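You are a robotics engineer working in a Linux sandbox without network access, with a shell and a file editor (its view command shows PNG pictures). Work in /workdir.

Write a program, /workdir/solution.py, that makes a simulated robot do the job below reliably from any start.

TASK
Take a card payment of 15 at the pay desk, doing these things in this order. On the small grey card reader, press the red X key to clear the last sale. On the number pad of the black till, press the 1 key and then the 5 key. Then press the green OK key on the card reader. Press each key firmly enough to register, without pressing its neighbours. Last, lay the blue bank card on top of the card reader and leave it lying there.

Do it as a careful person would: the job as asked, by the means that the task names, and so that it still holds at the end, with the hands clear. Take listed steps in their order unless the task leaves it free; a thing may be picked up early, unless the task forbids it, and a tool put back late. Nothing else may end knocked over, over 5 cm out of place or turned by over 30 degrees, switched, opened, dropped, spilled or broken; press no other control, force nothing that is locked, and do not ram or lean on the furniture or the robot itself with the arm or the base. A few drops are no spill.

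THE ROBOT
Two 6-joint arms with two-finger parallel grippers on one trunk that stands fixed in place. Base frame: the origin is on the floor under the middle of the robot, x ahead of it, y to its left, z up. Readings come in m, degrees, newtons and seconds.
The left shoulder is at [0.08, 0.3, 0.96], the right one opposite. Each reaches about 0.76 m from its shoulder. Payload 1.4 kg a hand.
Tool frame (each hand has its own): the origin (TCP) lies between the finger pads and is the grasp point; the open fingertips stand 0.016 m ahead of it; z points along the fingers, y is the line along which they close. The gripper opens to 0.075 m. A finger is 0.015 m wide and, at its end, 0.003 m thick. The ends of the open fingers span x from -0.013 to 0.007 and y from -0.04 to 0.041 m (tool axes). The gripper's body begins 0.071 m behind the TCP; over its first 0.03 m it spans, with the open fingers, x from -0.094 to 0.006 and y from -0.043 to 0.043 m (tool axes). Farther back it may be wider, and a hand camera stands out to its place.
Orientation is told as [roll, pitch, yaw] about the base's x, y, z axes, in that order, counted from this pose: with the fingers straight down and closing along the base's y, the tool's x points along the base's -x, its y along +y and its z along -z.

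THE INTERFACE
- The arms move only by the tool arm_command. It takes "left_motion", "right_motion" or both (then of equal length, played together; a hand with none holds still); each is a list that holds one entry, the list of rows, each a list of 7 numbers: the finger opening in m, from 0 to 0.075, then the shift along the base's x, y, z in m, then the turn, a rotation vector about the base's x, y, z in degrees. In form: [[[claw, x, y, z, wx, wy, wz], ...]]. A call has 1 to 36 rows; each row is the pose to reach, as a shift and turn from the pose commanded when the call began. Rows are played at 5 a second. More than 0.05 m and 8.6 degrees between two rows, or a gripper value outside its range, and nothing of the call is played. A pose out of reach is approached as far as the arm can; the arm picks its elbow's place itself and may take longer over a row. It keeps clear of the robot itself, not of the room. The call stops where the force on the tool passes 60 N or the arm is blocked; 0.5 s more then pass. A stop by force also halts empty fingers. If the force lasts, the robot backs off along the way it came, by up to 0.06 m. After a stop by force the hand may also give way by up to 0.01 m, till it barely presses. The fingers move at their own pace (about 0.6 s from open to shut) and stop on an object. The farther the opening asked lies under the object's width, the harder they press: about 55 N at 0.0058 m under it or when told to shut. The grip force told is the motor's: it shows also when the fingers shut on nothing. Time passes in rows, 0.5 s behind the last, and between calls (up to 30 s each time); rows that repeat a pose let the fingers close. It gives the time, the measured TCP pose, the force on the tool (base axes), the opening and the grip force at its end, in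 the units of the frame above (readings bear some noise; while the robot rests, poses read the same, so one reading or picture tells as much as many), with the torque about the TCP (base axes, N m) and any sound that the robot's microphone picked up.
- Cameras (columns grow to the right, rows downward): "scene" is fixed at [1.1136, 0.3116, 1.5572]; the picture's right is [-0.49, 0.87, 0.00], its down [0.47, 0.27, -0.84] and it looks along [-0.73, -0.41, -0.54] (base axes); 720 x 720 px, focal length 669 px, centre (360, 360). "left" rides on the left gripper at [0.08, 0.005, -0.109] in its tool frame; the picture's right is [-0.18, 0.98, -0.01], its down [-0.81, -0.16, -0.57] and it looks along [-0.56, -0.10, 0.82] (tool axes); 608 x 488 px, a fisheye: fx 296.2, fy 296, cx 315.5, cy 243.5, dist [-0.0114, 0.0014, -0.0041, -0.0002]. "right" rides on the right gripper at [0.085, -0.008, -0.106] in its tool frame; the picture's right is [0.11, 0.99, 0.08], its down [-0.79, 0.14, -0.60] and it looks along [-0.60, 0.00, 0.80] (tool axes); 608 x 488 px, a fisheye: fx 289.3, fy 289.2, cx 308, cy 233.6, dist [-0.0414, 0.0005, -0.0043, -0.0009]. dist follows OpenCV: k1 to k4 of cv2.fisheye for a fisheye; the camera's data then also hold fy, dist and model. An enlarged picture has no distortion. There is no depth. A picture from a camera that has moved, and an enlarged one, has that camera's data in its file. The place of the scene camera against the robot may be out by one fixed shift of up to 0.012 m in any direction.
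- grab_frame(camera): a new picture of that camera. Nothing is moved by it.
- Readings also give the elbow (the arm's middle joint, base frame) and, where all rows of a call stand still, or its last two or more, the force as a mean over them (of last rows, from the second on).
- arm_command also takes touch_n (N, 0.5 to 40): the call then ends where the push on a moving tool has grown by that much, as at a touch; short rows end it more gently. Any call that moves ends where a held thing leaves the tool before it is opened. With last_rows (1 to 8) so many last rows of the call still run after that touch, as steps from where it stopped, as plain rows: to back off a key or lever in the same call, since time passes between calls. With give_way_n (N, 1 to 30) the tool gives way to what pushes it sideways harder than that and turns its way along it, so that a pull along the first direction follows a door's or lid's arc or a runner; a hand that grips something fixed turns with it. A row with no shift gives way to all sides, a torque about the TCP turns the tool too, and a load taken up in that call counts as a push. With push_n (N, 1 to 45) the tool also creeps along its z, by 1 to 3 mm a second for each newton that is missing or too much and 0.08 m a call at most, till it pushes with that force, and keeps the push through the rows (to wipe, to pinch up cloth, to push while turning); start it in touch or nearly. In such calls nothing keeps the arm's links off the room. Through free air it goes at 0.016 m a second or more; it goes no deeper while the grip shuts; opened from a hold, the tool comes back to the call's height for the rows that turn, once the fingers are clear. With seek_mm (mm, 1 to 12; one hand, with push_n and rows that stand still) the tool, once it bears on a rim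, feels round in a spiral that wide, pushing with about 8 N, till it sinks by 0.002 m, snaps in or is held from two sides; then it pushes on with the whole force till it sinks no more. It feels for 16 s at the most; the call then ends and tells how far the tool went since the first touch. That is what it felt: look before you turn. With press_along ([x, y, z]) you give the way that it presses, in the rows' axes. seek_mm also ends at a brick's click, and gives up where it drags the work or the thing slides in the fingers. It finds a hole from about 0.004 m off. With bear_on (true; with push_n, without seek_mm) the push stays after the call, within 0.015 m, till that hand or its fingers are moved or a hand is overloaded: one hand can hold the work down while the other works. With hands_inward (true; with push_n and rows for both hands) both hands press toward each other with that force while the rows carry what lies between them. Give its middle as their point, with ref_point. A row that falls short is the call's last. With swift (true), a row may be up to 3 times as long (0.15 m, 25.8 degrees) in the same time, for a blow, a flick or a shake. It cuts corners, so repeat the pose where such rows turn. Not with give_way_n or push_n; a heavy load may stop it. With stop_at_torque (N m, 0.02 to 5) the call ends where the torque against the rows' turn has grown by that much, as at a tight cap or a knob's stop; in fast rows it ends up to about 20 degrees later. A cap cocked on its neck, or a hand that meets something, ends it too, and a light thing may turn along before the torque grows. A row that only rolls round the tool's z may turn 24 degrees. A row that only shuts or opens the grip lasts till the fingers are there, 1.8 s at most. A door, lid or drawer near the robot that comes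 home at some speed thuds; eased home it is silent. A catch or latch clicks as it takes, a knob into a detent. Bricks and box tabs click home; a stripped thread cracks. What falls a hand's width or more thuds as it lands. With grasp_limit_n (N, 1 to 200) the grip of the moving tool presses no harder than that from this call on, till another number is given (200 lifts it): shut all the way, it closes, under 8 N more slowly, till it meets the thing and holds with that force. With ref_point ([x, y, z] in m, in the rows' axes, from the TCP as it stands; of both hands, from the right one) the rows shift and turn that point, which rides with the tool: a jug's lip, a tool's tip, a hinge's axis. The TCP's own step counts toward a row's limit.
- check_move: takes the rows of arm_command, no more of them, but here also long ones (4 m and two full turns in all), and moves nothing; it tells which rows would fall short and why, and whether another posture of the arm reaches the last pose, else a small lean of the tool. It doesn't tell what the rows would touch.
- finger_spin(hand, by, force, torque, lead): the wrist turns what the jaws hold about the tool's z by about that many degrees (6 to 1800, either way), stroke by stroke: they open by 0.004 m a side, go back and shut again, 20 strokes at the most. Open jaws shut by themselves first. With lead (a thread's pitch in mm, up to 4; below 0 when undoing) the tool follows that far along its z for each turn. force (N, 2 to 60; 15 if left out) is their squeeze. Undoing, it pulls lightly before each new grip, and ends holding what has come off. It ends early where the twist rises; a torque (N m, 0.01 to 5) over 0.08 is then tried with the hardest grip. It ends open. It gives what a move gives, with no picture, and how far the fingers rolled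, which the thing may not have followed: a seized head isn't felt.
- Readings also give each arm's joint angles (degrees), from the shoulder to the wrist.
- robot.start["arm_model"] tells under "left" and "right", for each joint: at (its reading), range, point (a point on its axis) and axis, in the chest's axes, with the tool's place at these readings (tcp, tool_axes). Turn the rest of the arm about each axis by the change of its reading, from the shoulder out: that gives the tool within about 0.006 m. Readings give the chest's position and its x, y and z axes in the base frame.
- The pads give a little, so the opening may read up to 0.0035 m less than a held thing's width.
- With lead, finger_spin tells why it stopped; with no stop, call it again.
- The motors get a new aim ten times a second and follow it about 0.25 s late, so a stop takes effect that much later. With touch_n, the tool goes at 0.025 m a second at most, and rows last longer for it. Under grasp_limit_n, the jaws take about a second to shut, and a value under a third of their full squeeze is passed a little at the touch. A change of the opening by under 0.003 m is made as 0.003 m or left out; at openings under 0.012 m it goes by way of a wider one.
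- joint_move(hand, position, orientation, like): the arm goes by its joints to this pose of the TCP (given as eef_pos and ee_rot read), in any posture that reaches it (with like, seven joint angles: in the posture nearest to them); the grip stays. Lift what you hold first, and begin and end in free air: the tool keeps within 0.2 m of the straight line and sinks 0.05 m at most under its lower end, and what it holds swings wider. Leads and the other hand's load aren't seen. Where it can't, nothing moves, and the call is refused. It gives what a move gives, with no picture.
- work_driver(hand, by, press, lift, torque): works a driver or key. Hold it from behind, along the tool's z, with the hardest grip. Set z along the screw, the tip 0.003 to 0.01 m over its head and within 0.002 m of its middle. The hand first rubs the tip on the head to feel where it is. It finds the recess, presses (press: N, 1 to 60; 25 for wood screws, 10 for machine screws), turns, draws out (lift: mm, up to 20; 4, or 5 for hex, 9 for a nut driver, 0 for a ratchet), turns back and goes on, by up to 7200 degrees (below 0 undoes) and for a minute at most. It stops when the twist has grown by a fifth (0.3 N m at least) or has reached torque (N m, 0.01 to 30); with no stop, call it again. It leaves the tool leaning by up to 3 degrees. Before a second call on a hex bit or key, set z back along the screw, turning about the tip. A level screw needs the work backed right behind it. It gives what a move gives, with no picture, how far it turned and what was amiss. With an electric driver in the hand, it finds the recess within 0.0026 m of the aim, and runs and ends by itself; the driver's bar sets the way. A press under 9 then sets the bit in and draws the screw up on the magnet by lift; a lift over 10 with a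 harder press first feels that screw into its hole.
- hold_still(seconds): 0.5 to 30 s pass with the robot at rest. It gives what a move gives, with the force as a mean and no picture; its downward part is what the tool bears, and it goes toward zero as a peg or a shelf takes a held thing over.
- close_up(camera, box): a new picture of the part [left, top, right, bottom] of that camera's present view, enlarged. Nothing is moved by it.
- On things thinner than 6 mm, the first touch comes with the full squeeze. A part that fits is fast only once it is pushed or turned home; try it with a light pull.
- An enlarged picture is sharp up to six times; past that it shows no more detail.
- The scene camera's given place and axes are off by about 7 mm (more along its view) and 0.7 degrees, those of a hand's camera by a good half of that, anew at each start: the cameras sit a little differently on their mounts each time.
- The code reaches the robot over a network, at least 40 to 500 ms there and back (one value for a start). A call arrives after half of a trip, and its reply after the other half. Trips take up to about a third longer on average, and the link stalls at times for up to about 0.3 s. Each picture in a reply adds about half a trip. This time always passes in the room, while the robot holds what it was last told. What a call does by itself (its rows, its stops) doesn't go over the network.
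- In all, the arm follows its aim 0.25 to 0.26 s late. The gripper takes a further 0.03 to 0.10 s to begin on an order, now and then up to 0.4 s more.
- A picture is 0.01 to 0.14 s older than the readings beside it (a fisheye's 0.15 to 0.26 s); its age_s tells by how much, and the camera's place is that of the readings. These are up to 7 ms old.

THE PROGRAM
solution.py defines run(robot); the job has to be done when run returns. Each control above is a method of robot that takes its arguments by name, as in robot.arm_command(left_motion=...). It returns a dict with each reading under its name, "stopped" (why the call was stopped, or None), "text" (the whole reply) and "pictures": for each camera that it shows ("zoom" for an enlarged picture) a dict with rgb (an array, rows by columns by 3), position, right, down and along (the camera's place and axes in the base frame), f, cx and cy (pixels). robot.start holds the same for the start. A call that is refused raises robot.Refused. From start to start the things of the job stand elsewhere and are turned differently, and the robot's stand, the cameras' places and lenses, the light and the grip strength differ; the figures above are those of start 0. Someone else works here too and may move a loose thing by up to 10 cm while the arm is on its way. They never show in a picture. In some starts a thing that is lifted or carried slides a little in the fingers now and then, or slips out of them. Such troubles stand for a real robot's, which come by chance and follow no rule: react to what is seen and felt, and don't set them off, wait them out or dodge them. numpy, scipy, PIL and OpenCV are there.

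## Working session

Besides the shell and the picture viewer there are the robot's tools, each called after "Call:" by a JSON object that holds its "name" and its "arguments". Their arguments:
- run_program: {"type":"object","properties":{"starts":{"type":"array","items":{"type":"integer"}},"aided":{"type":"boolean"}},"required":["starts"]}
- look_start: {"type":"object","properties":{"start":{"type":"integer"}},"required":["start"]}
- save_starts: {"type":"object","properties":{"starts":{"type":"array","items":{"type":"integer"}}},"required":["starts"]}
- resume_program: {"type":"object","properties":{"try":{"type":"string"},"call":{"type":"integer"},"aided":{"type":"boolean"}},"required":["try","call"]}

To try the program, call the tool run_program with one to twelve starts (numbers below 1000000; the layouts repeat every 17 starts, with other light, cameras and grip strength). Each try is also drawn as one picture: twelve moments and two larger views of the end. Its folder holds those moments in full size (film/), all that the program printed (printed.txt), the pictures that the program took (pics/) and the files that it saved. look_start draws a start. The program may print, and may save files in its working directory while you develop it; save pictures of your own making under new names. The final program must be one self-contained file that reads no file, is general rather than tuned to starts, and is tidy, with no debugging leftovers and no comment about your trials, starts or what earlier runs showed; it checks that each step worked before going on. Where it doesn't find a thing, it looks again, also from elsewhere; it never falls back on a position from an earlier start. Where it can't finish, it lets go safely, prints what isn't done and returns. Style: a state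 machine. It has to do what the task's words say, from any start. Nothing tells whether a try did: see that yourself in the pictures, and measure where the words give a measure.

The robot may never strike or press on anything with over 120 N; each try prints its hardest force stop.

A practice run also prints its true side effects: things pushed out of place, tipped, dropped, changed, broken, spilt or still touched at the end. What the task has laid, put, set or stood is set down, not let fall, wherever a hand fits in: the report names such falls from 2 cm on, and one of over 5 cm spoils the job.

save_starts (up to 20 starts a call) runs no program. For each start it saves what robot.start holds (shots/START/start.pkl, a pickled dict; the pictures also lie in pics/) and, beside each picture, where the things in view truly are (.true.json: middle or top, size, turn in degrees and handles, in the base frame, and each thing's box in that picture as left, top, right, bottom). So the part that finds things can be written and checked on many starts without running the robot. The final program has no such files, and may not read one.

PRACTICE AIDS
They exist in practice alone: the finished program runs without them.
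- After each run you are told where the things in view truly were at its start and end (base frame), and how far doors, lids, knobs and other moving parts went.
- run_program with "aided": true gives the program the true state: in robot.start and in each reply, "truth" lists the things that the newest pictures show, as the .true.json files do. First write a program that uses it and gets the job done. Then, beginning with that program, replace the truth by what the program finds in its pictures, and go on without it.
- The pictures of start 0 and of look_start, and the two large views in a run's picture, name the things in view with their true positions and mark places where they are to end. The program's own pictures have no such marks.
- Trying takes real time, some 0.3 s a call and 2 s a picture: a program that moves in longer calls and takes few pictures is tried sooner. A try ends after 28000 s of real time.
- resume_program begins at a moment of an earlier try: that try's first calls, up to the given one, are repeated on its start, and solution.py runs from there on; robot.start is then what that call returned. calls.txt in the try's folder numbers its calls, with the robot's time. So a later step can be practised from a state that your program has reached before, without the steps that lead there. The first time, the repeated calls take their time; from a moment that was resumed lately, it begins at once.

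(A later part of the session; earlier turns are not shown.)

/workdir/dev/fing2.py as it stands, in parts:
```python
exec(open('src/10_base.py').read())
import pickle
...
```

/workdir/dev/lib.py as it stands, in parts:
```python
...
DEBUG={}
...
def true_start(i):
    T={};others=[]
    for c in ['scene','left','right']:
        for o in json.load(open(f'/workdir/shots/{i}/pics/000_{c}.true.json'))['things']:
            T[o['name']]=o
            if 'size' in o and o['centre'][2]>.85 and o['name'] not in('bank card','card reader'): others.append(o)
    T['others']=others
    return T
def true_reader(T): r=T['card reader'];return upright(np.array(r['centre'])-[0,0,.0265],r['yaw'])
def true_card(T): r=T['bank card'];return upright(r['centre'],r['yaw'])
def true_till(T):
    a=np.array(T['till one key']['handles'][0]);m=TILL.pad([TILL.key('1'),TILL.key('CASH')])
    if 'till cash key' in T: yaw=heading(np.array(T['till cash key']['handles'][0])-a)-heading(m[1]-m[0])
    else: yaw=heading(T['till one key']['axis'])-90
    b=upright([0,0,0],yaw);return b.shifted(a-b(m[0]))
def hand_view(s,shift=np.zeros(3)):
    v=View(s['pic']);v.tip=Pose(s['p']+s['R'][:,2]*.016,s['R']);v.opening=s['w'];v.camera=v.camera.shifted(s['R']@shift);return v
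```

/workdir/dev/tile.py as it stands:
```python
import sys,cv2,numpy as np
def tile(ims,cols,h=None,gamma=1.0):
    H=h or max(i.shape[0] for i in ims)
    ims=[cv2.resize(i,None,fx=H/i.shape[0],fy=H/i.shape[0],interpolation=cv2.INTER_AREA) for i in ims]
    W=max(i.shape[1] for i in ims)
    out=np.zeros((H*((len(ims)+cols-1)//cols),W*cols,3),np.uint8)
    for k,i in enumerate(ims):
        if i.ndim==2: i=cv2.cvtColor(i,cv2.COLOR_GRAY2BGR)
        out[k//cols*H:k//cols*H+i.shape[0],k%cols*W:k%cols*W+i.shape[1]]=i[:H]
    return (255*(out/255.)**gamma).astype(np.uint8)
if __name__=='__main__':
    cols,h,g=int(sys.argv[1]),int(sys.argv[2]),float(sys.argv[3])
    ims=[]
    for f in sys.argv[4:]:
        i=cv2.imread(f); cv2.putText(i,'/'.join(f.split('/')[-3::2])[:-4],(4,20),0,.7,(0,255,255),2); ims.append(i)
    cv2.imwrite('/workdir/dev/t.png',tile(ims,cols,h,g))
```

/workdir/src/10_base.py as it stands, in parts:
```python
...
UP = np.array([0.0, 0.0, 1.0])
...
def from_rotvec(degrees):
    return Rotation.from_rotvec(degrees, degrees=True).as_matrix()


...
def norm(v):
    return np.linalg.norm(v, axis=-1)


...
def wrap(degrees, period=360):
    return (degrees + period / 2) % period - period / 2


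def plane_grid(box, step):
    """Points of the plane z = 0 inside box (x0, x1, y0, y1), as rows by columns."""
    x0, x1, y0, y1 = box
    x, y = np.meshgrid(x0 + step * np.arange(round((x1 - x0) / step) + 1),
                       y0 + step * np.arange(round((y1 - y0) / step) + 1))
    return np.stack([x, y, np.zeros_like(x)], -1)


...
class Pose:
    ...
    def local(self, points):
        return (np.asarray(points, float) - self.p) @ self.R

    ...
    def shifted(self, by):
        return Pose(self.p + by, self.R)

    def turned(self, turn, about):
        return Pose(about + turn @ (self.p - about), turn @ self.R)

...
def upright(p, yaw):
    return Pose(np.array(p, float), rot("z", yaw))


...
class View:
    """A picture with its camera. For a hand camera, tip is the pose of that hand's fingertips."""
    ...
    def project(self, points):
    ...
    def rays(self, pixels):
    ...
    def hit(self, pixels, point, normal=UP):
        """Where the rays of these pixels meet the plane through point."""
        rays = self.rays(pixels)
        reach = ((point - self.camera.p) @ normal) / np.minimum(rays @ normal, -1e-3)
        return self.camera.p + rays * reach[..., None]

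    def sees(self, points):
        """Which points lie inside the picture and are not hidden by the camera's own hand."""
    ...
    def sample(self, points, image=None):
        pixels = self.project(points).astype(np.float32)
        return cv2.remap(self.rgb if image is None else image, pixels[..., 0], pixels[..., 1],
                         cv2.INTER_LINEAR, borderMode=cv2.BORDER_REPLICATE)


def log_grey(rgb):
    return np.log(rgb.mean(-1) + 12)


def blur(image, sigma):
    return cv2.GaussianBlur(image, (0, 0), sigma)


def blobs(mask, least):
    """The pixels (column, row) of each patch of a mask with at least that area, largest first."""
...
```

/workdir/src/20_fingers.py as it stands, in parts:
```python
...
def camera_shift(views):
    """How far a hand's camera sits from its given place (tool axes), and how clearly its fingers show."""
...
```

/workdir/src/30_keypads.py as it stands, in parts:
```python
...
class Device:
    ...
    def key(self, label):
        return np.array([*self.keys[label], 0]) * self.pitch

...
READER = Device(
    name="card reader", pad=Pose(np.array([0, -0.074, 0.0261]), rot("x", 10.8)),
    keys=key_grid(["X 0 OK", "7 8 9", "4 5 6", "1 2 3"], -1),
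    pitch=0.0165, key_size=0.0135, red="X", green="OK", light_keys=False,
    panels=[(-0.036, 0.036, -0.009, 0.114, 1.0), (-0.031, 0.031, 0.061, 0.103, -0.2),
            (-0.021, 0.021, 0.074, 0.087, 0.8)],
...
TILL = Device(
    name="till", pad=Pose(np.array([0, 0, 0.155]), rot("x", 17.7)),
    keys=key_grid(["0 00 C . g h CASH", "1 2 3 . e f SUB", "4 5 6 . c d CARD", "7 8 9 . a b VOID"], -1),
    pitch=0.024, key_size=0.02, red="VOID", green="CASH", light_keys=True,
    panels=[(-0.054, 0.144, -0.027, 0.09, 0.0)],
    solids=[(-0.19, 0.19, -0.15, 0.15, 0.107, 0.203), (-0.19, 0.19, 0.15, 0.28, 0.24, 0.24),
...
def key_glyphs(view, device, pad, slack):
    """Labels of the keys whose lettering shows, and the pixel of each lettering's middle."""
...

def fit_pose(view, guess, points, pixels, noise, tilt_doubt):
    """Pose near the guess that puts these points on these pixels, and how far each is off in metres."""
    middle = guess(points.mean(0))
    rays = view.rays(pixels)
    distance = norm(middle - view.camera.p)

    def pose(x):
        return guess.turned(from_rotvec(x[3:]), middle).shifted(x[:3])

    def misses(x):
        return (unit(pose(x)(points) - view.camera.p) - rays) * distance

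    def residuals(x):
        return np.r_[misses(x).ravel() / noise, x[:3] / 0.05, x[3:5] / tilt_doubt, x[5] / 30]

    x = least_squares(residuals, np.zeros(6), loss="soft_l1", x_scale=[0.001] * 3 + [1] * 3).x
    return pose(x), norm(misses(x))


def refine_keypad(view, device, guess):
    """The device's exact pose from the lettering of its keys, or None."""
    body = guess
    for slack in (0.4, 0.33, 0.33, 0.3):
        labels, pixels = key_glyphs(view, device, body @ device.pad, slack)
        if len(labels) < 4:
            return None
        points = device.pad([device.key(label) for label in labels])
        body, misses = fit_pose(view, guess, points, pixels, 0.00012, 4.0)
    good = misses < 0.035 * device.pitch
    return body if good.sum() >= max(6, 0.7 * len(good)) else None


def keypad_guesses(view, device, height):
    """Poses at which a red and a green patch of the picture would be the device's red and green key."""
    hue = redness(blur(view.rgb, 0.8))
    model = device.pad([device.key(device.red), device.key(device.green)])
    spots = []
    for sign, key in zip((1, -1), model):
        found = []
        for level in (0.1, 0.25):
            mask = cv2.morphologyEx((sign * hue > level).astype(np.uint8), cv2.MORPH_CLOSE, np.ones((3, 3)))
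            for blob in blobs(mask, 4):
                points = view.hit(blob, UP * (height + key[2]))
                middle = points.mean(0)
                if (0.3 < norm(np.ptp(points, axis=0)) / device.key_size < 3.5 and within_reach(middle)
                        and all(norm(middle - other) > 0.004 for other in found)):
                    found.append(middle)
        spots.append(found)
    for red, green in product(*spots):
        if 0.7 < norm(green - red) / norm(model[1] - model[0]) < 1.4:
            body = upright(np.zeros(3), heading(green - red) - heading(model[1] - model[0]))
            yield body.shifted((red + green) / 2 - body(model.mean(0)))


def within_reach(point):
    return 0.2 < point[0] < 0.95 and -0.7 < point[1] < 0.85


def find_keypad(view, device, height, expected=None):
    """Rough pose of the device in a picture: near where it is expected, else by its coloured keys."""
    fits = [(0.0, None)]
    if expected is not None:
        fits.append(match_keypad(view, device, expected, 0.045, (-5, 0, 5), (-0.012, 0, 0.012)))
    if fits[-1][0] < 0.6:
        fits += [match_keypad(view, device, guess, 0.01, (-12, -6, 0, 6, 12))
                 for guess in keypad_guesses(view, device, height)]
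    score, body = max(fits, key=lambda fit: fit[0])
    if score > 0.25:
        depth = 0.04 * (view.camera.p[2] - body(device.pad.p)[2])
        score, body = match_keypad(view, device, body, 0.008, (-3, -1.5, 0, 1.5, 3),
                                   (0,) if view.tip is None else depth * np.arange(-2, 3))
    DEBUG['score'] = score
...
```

View /workdir/dev/t.png

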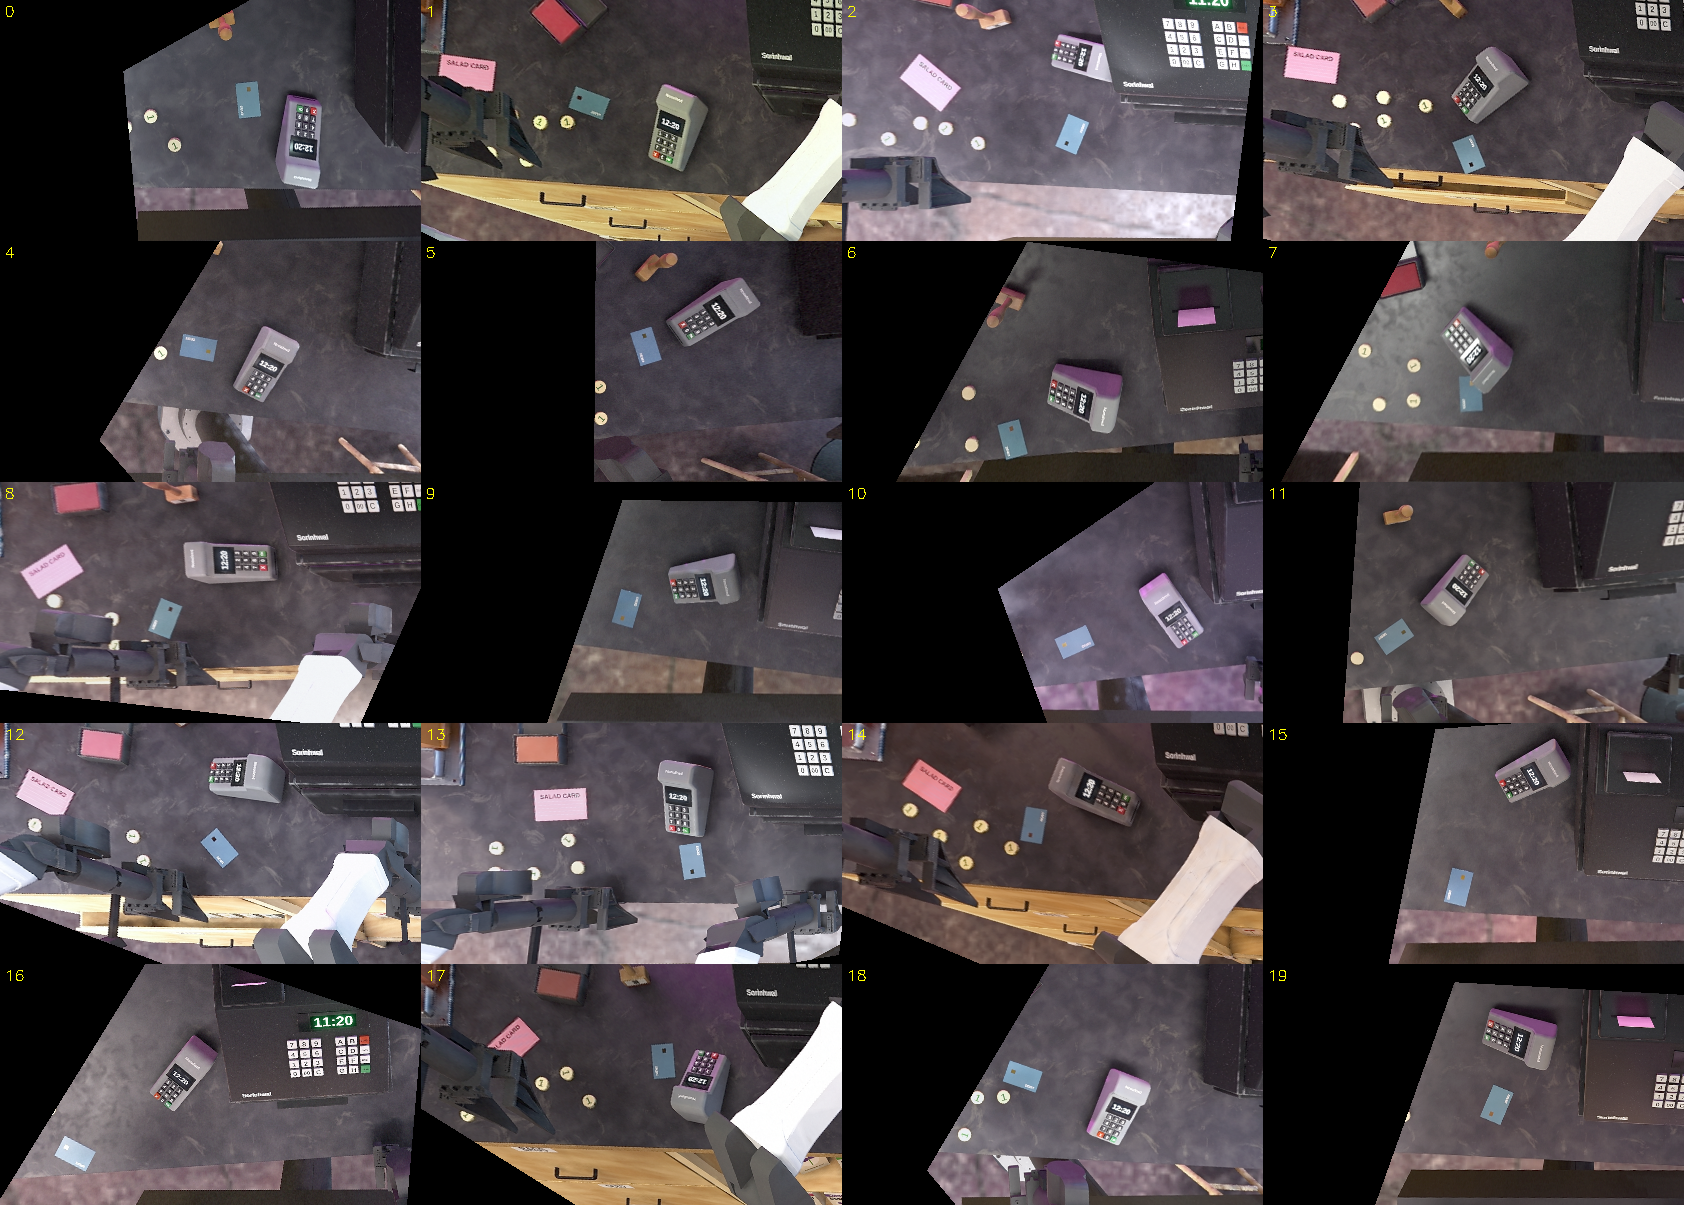

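```bash
cd /workdir && python3 - <<'E'
exec(open('dev/lib.py').read())
ims=[]
for k in (6,7):
  for n in (0,6,7,12,14,16):
    S=pickle.load(open(f'runs/005_start{n}/S.pkl','rb'))
    ims.append(np.ascontiguousarray(S[k]['pic']['rgb'][...,::-1]))
cv2.imwrite('dev/t.png',tile(ims,4,300,.8))
E
cat dev/t1.py | head -40
```

```text
exec(open('dev/lib.py').read())
out=[]
for n in(0,6,7,12,14,16):
    S=pickle.load(open(f'runs/005_start{n}/S.pkl','rb'));sh={};T=true_start(n)
    for k,side in((0,'left'),(3,'right')):
        a=camera_shift([hand_view(S[k])]);b=camera_shift([hand_view(S[k+1])]);sh[side]=a[0]
        print(n,side,a[0]*1e3,round(a[1],2),(b[0]-a[0])*1e3,round(b[1],2))
    for s in S[6:]:
        v=hand_view(s,sh[s['side']]);dev,tr=(READER,true_reader(T)) if s['side']=='left' else (TILL,true_till(T))
        t0=time.time();g=find_keypad(v,dev,.9,None if 'look' in s['tag'] else tr.shifted([.01,-.01,.005]))
        b=refine_keypad(v,dev,g) if g is not None else None
        msg=''
        if b is not None:
            real=tr@b.inverse()@v.tip;msg=f"dp {(real.p-v.tip.p)*1e3} drot {to_rotvec(real.R@v.tip.R.T)} tool {to_rotvec(v.tip.R.T@real.R)}"
            out.append((n,s['side'],s['tag'],s['p'],s['R'],real.p,real.R))
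        print('   ',s['tag'],round(DEBUG['score'],2),round(time.time()-t0,1),msg)
pickle.dump(out,open('dev/err.pkl','wb'))
```

View /workdir/dev/t.png

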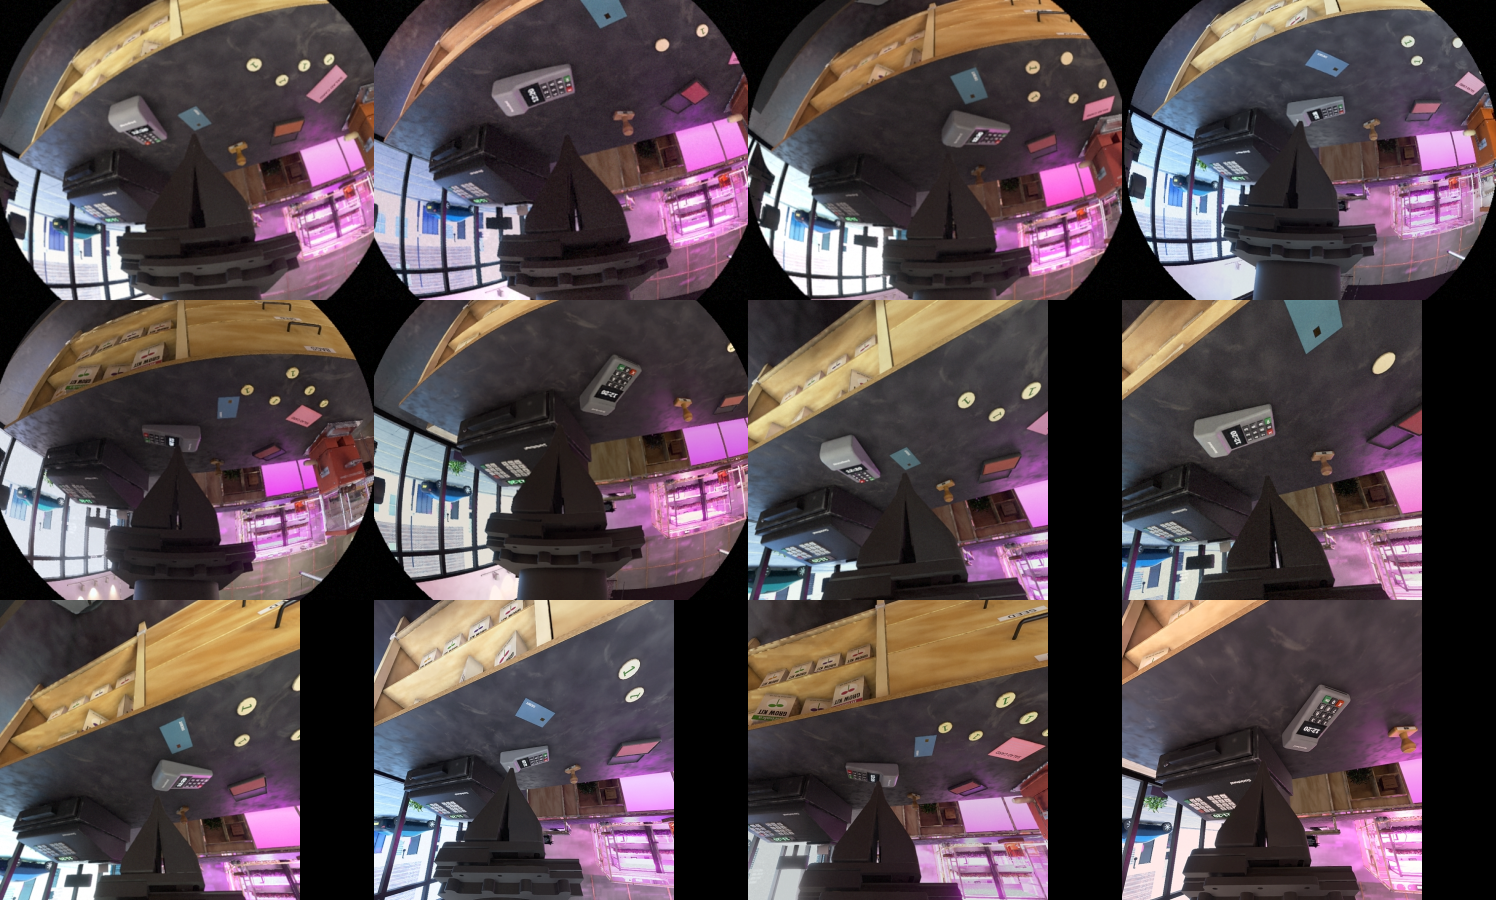

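```bash
cd /workdir && python3 - <<'E'
s=open('src/30_keypads.py').read()
a=s.index('def fit_pose');b=s.index('def keypad_guesses')
s=s[:a]+'''def refine_keypad(view, device, guess):
    """The device's exact pose from the lettering of its keys, or None."""
    def misses(pose):
        offsets = pose(points) - view.camera.p
        return offsets - view.rays(pixels) * norm(offsets)[:, None]

    body = guess
    for slack in (0.4, 0.33, 0.33, 0.3):
        labels, pixels = key_glyphs(view, device, body @ device.pad, slack)
        if len(labels) < 4:
            return None
        points = device.pad([device.key(label) for label in labels])
        body = fit_pose(misses, guess, guess(points.mean(0)), 0.00012)
    good = norm(misses(body)) < 0.035 * device.pitch
    return body if good.sum() >= max(6, 0.7 * len(good)) else None


'''+s[b:]
s=s.replace('''def within_reach(point):
    return 0.2 < point[0] < 0.95 and -0.7 < point[1] < 0.85


''','')
open('src/30_keypads.py','w').write(s)
open('src/10_base.py','a').write('''def within_reach(point):
    return 0.2 < point[0] < 0.95 and -0.7 < point[1] < 0.85


def fit_pose(misses, guess, middle, noise, tilt_doubt=4.0):
    """The pose near the guess for which misses(pose), in metres, are least."""
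    def pose(x):
        return guess.turned(from_rotvec(x[3:]), middle).shifted(x[:3])

    def residuals(x):
        return np.r_[misses(pose(x)).ravel() / noise, x[:3] / 0.05, x[3:5] / tilt_doubt, x[5] / 30]

    return pose(least_squares(residuals, np.zeros(6), loss="soft_l1", x_scale=[0.001] * 3 + [1] * 3,
                              max_nfev=40).x)


''')
E
cat > src/40_card.py <<'E'
# ---------------------------------------------------------------- the card and the counter
# The card's frame lies in its upper face, x along its length.
# The edge's frame lies on the counter's near edge, x pointing across the counter.

CARD_HALF = np.array([0.043, 0.027])


def card_outline(count=12):
    """Points along the card's four sides, one side a row, and the outward directions."""
    outward = np.array([[1, 0, 0], [0, 1, 0], [-1, 0, 0], [0, -1, 0]], float)[:, None].repeat(count, 1)
    along = np.cross(UP, outward) * np.linspace(-0.85, 0.85, count)[:, None]
    return (outward + along) * [*CARD_HALF, 0], outward


def box_distance(xy, half):
    """Distance from a centred rectangle; below zero inside it."""
    beyond = np.abs(xy[..., :2]) - half
    return norm(np.maximum(beyond, 0)) + np.minimum(beyond.max(-1), 0)


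def blueness(rgb):
    r, g, b = np.moveaxis(np.log(rgb + 20), -1, 0)
    return np.minimum(0.7 * g + 0.3 * b, b + 0.05) - r


def card_guesses(view, plane):
    """Poses in a plane at which a blue patch of the picture would be the card."""
    hue = blueness(blur(view.rgb, 1.2))
    found = []
    for level in np.arange(0.3, -0.11, -0.05):
        mask = cv2.morphologyEx((hue > level).astype(np.uint8), cv2.MORPH_OPEN, np.ones((3, 3)))
        for blob in blobs(mask, 60):
            hull = cv2.convexHull(blob.astype(np.float32))
            if len(blob) < 0.6 * cv2.contourArea(hull):
                continue
            points = plane.local(view.hit(hull[:, 0], plane.p, plane.R[:, 2]))
            middle, size, angle = cv2.minAreaRect((1000 * points[:, :2]).astype(np.float32))
            card = plane @ upright(np.r_[middle, 0] / 1000, angle + 90 * (size[0] < size[1]))
            if (60 < max(size) < 112 and 36 < min(size) < 75 and within_reach(card.p)
                    and all(norm(card.p - other) > 0.003 for other in found)):
                found.append(card.p)
                yield card


def card_border(view, card, reach):
    """Pixels at which the card's colour ends near each point of its outline, and which are clear."""
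    points, outward = card_outline(16)
    pixel = norm(card.p - view.camera.p) / view.focal[0]
    step, width = max(0.4 * pixel, reach / 25), 6
    count = round(reach / step) + 2 * width
    offsets = step * np.arange(-count, count + 1)
    lines = card(points.reshape(-1, 1, 3) + offsets[:, None] * outward.reshape(-1, 1, 3))
    face = card(plane_grid((-0.032, 0.032, -0.02, 0.02), 0.004))
    shown = view.sees(face)
    if shown.sum() < 20:
        return view.project(card(points)), np.zeros(points.shape[:2], bool)
    colour = np.median(view.sample(face)[shown], 0)
    sideways = np.cross(UP, outward).reshape(-1, 1, 3) @ card.R.T
    rgb = np.mean([view.sample(lines + sideways * shift) for shift in np.linspace(-0.001, 0.001, 5)], 0)
    unlike = np.tanh(np.hypot((blueness(colour) - blueness(rgb)) / 0.25, (log_grey(rgb) - log_grey(colour)) / 0.9))
    unlike = ndimage.uniform_filter1d(unlike, width + 1, axis=1)
    rise = (unlike[:, width:] - 1.5 * unlike[:, :-width])[:, width // 2:-width // 2]
    window = rise.argmax(1)[:, None] + np.arange(2 * width + 1)
    rows = np.arange(len(window))[:, None]
    rgb = rgb[rows, window]
    slope = np.maximum((np.gradient(rgb, axis=1) * (rgb[:, -1:] - rgb[:, :1])).sum(-1), 1e-3) ** 2
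    border = (lines[rows, window] * slope[..., None]).sum(1) / slope.sum(1)[:, None]
    clear = (rise.max(1) > 0.2) & view.sees(lines[rows, window]).all(1) \
        & (blueness(rgb[:, :3].mean(1)) > blueness(rgb[:, -3:].mean(1)) + 0.025)
    return view.project(border).reshape(4, -1, 2), clear.reshape(4, -1)


def trace_card(view, guess):
    """The card's exact pose from its outline and the share of the outline that fits, or (0, None)."""
    def misses(pose):
        return ((pose.local(view.hit(pixels, pose.p, pose.R[:, 2])) - points) * outward).sum(-1) * clear

    points, outward = card_outline(16)
    pixel = max(norm(guess.p - view.camera.p) / view.focal[0], 0.0003)
    card = guess
    for reach, tilt_doubt in ((0.012, 1.0), (0.005, 2.0), (0.002, 4.0), (0.001, 4.0)):
        pixels, clear = card_border(view, card, reach)
        if np.sort(clear.sum(1))[1] < 3:
            return 0.0, None
        card = fit_pose(misses, guess, guess.p, pixel, tilt_doubt)
    good = clear & (np.abs(misses(card)) < 1.5 * pixel)
    shown = view.sees(card(points))
    if good.sum(1).min() < 2 or good.sum() < max(0.6 * shown.sum(), 24) or norm(card.p - guess.p) > 0.06:
        return 0.0, None
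    return good.mean(), card


def find_card(view, plane, expected=None):
    """Pose of the card, which lies in or near the given plane, or None."""
    share, card = (0.0, None) if expected is None else trace_card(view, expected)
    if card is None:
        fits = [trace_card(view, guess) for guess in card_guesses(view, plane)]
        share, card = max(fits, key=lambda fit: fit[0], default=(0.0, None))
    DEBUG['share'] = share
    return card


def warmth(rgb):
    """High on the counter's wooden front, low on its dark top."""
    r, g, b = np.moveaxis(np.log(rgb + 12), -1, 0)
    return r + g - b


def find_edge(view, guess, reach, length, turn):
    """The counter's near edge in the plane of a guess and within reach of it, or None."""
    edge, clarity = guess, 0.0
    for reach, turns, step in ((reach, np.arange(-turn, turn + 0.1, 0.5), 0.0015),
                               (0.003, np.arange(-0.8, 0.9, 0.1), 0.0003)):
        grid = plane_grid((-reach - 4 * step, reach + 24 * step, -length / 3, length / 3), step) * [1, 3, 1]
        fits = []
        for angle in turns:
            frame = edge @ upright(np.zeros(3), angle)
            image, seen = warmth(view.sample(frame(grid))), view.sees(frame(grid))
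            top = ndimage.maximum_filter1d(image, 19, axis=1)[:, 15:-13]
            seen = seen[:, 1:-27] & seen[:, 7:-21]
            rise = np.tanh(np.maximum(image[:, 2:-26] - top, 0) / 0.7) + 0.3 * (image[:, 3:-25] - image[:, 5:-23])
            score = (rise * seen).sum(0) / np.maximum(seen.sum(0), 0.3 * len(seen))
            fits.append((score.max(), frame @ upright([score.argmax() * step - reach, 0, 0], 0)))
        score, edge = max(fits, key=lambda fit: fit[0])
        clarity = max(clarity, score)
    DEBUG['edge'] = clarity
    return edge if clarity > 0.35 else None


def find_clutter(view, edge):
    """Points of the counter's top on which something lighter than the top shows."""
    grid = edge(plane_grid((0.012, 0.5, -0.7, 0.7), 0.004))
    seen = view.sees(grid)
    light = warmth(view.sample(grid))
    top = ndimage.grey_opening(np.where(seen, light, 9), 35)
    mask = ndimage.binary_opening(seen & (light > top + 0.8), np.ones((2, 2)))
    return grid[::2, ::2][mask[::2, ::2]]


E
cat > dev/t4.py <<'E'
exec(open('dev/lib.py').read())
for i in range(20):
    T=true_start(i);st=pickle.load(open(f'shots/{i}/start.pkl','rb'))
    v=View(st['pictures']['scene']);c=true_card(T);t0=time.time()
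    G=list(card_guesses(v,upright([0,0,.9],0)))
    k=find_card(v,upright([0,0,.9],0));t1=time.time()
    r=find_keypad(v,READER,.9);sr=DEBUG['score'];t=find_keypad(v,TILL,.9);s2=DEBUG['score']
    d=lambda a,b,p=360:None if a is None else (str(np.round((a.p-b.p)*1e3).astype(int)),round(wrap(a.yaw-b.yaw,p)))
    print(i,len(G),d(k,c,180),round(DEBUG['share'],2),round(t1-t0,1),'| reader',d(r,true_reader(T)),'%.2f'%sr,'| till',d(t,true_till(T)),'%.2f'%s2,round(time.time()-t1,1))
ims=[]
for n in(0,6,7,12,14,16):
    S=pickle.load(open(f'runs/005_start{n}/S.pkl','rb'));T=true_start(n);sh=camera_shift([hand_view(S[0])])[0]
    for j in range(6,12):
        v=hand_view(S[j],sh);t0=time.time();k=find_card(v,upright([0,0,.9],0));c=true_card(T)
        if k is not None or v.sees(c.p): print(n,j,d(k,c,180),round(DEBUG['share'],2),None if k is None else np.degrees(k.R[:2,2]),round(time.time()-t0,1),end=' | ')
    v=hand_view(S[6],sh);t0=time.time();e=find_edge(v,upright([.35,.2,.9],0),.12,.25,14);print('\nedge',e.p*1e3,round(e.yaw,1),DEBUG['edge'],time.time()-t0)
    im=v.rgb[...,::-1].astype(np.uint8).copy()
    for p in v.project(find_clutter(v,e)): cv2.circle(im,tuple(np.round(p).astype(int)),1,(0,0,255),-1)
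    for p in v.project(e(np.linspace([0,-.3,0],[0,.3,0],40))): cv2.circle(im,tuple(np.round(p).astype(int)),1,(0,255,0),-1)
    ims.append(im)
cv2.imwrite('dev/t.png',tile(ims,3,400,.8))
E
python3 dev/t4.py
```

```text
0 4 ('[-2 -9 14]', 1) 1.0 0.4 | reader ('[ -9 -17   0]', 2) 0.69 | till ('[ -7 -29  -2]', 1) 0.87 0.6
1 4 ('[ 5 18 25]', 0) 0.98 0.3 | reader ('[ 9 27  5]', -1) 0.73 | till ('[ 6 16  6]', -2) 0.94 1.4
2 1 ('[16  4 13]', 0) 1.0 0.3 | reader ('[20 18 -2]', -1) 0.76 | till ('[16 11 -2]', -1) 0.89 0.2
3 6 ('[-2 -4  2]', 0) 1.0 0.2 | reader ('[ -8 -14   8]', 0) 0.67 | till ('[-4 -8  8]', 0) 0.96 0.4
4 3 ('[ 0 11  8]', -1) 1.0 0.3 | reader ('[-3 10  1]', 0) 0.63 | till ('[-3  9  1]', -1) 0.92 0.4
5 2 ('[  5 -18   4]', 0) 1.0 0.4 | reader ('[  4 -10   7]', 0) 0.72 | till ('[ 10 -22   7]', 0) 0.91 0.4
6 4 ('[-7 11 15]', -1) 0.94 0.2 | reader ('[-14  13   4]', -1) 0.66 | till None 0.21 0.6
7 6 ('[  28 -655   19]', 85) 0.72 0.3 | reader None 0.38 | till ('[-16 -21   4]', 4) 0.61 0.6
8 7 ('[-1 18 13]', 0) 0.92 0.2 | reader ('[-1 15  9]', 0) 0.70 | till ('[-2 16 11]', 0) 0.94 0.5
9 6 ('[-11   4   1]', 0) 0.95 0.3 | reader ('[-8  5  2]', 1) 0.58 | till ('[-8  8  5]', 1) 0.89 0.3
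10 4 ('[-11  -2  -2]', -1) 1.0 0.2 | reader ('[-12  -3  -2]', -1) 0.77 | till ('[-12  -5  -2]', -1) 0.94 0.2
11 3 ('[-17  -2  -9]', -1) 1.0 0.2 | reader ('[-15  -1 -10]', 0) 0.63 | till ('[-21   8  -8]', 0) 0.90 0.3
12 7 ('[ 9 -5  1]', 0) 1.0 0.4 | reader ('[  2 -10   7]', -1) 0.62 | till ('[ 4 -4  7]', 0) 0.95 0.3
13 5 ('[-4  1  2]', 1) 1.0 0.4 | reader ('[ -5  11 -10]', 1) 0.74 | till None 0.18 0.2
14 1 ('[-8 -7 -2]', 0) 0.94 0.1 | reader ('[-5 -8 -6]', 0) 0.61 | till ('[ 1 -5 -5]', 0) 0.91 0.5
15 2 ('[-11   1   9]', 0) 1.0 0.1 | reader ('[-7  4  8]', 1) 0.63 | till ('[-3  3 10]', 0) 0.92 1.2
16 3 ('[-8  6 15]', 0) 1.0 0.2 | reader ('[-16  10  -5]', 0) 0.76 | till ('[-12   2  -6]', 0) 0.88 0.5
17 5 ('[-6  2 -1]', 0) 0.97 0.3 | reader ('[-8 -1  0]', 0) 0.58 | till ('[-9  2  0]', -1) 0.94 0.5
18 4 ('[ 1 15 10]', 1) 1.0 0.3 | reader ('[ 2 15  5]', 2) 0.77 | till ('[ 4 14  5]', 1) 0.92 0.5
19 4 ('[ 9  5 10]', 0) 1.0 0.1 | reader ('[ 4  8 -3]', -2) 0.63 | till None 0.34 0.5
0 6 ('[ 11 -12  30]', 0) 0.84 [-2.9  1.9] 0.1 | 0 7 ('[ 11 -11  30]', 0) 0.89 [-3.   1.4] 0.1 | 0 8 None 0.0 None 0.2 | 
edge [371.3 199.8 900. ] -0.5 1.265949074281465 0.3465111255645752
6 7 None 0.0 None 0.1 | 
edge [300.  196.5 900. ] 3.6 1.2918281555175781 0.3525972366333008
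7 6 ('[ 17 -11  24]', 1) 0.91 [-4.2  1.4] 0.1 | 7 7 ('[ 18 -11  23]', 1) 0.88 [-4.5  0.9] 0.1 | 
edge [380.3 199.2 900. ] -1.3 1.2293947764805384 0.31032514572143555
12 6 ('[5 6 2]', 1) 0.98 [-0.1  0.7] 0.1 | 12 7 ('[6 6 1]', 1) 1.0 [-0.5  0.4] 0.1 | 
edge [362.6 200.3 900. ] 1.6 1.3121656663346999 0.3440372943878174
14 6 ('[2 0 7]', 2) 0.92 [-0.7  1.4] 0.1 | 14 7 ('[3 0 6]', 2) 0.95 [-1.2  1. ] 0.1 | 
edge [399.5 198.3 900. ] -2.1 1.2306109837123327 0.3522469997406006

edge [320.  198.7 900. ] 2.7 1.33698789952165 0.36942625045776367
```

View /workdir/dev/t.png

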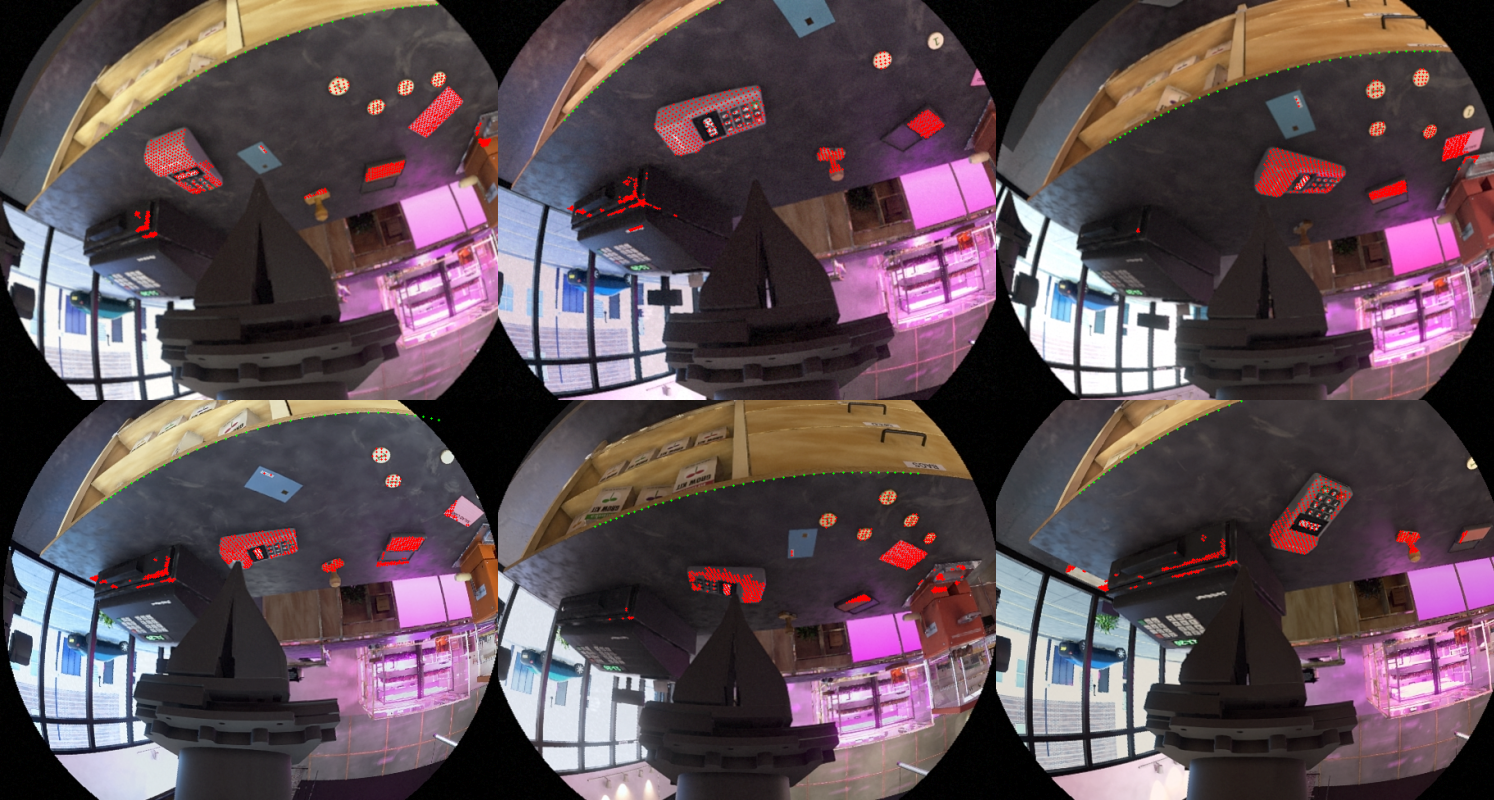

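```bash
cd /workdir && cat > dev/t5.py <<'E'
exec(open('dev/lib.py').read())
ims=[]
for i in (0,2,3,9,16,18):
    T=true_start(i);st=pickle.load(open(f'shots/{i}/start.pkl','rb'))
    v=View(st['pictures']['scene']);im=(255*(v.rgb[...,::-1]/255)**.6).astype(np.uint8).copy()
    for D in (TILL,READER):
        t=find_keypad(v,D,true_card(T).p[2])
        for x0,x1,y0,y1,h0,h1 in D.solids:
            top=np.array([[x0,y0,h0],[x1,y0,h0],[x1,y1,h1],[x0,y1,h1]]);bot=top*[1,1,0]
            for a,b in [*zip(top,np.roll(top,1,0)),*zip(bot,np.roll(bot,1,0)),*zip(top,bot)]:
                p,q=np.round(v.project(t([a,b]))).astype(int);cv2.line(im,tuple(p),tuple(q),(0,255,0),1)
    ims.append(im)
cv2.imwrite('dev/t.png',tile(ims,3,520,1))
E
python3 dev/t5.py
```

```text
(no output)
```

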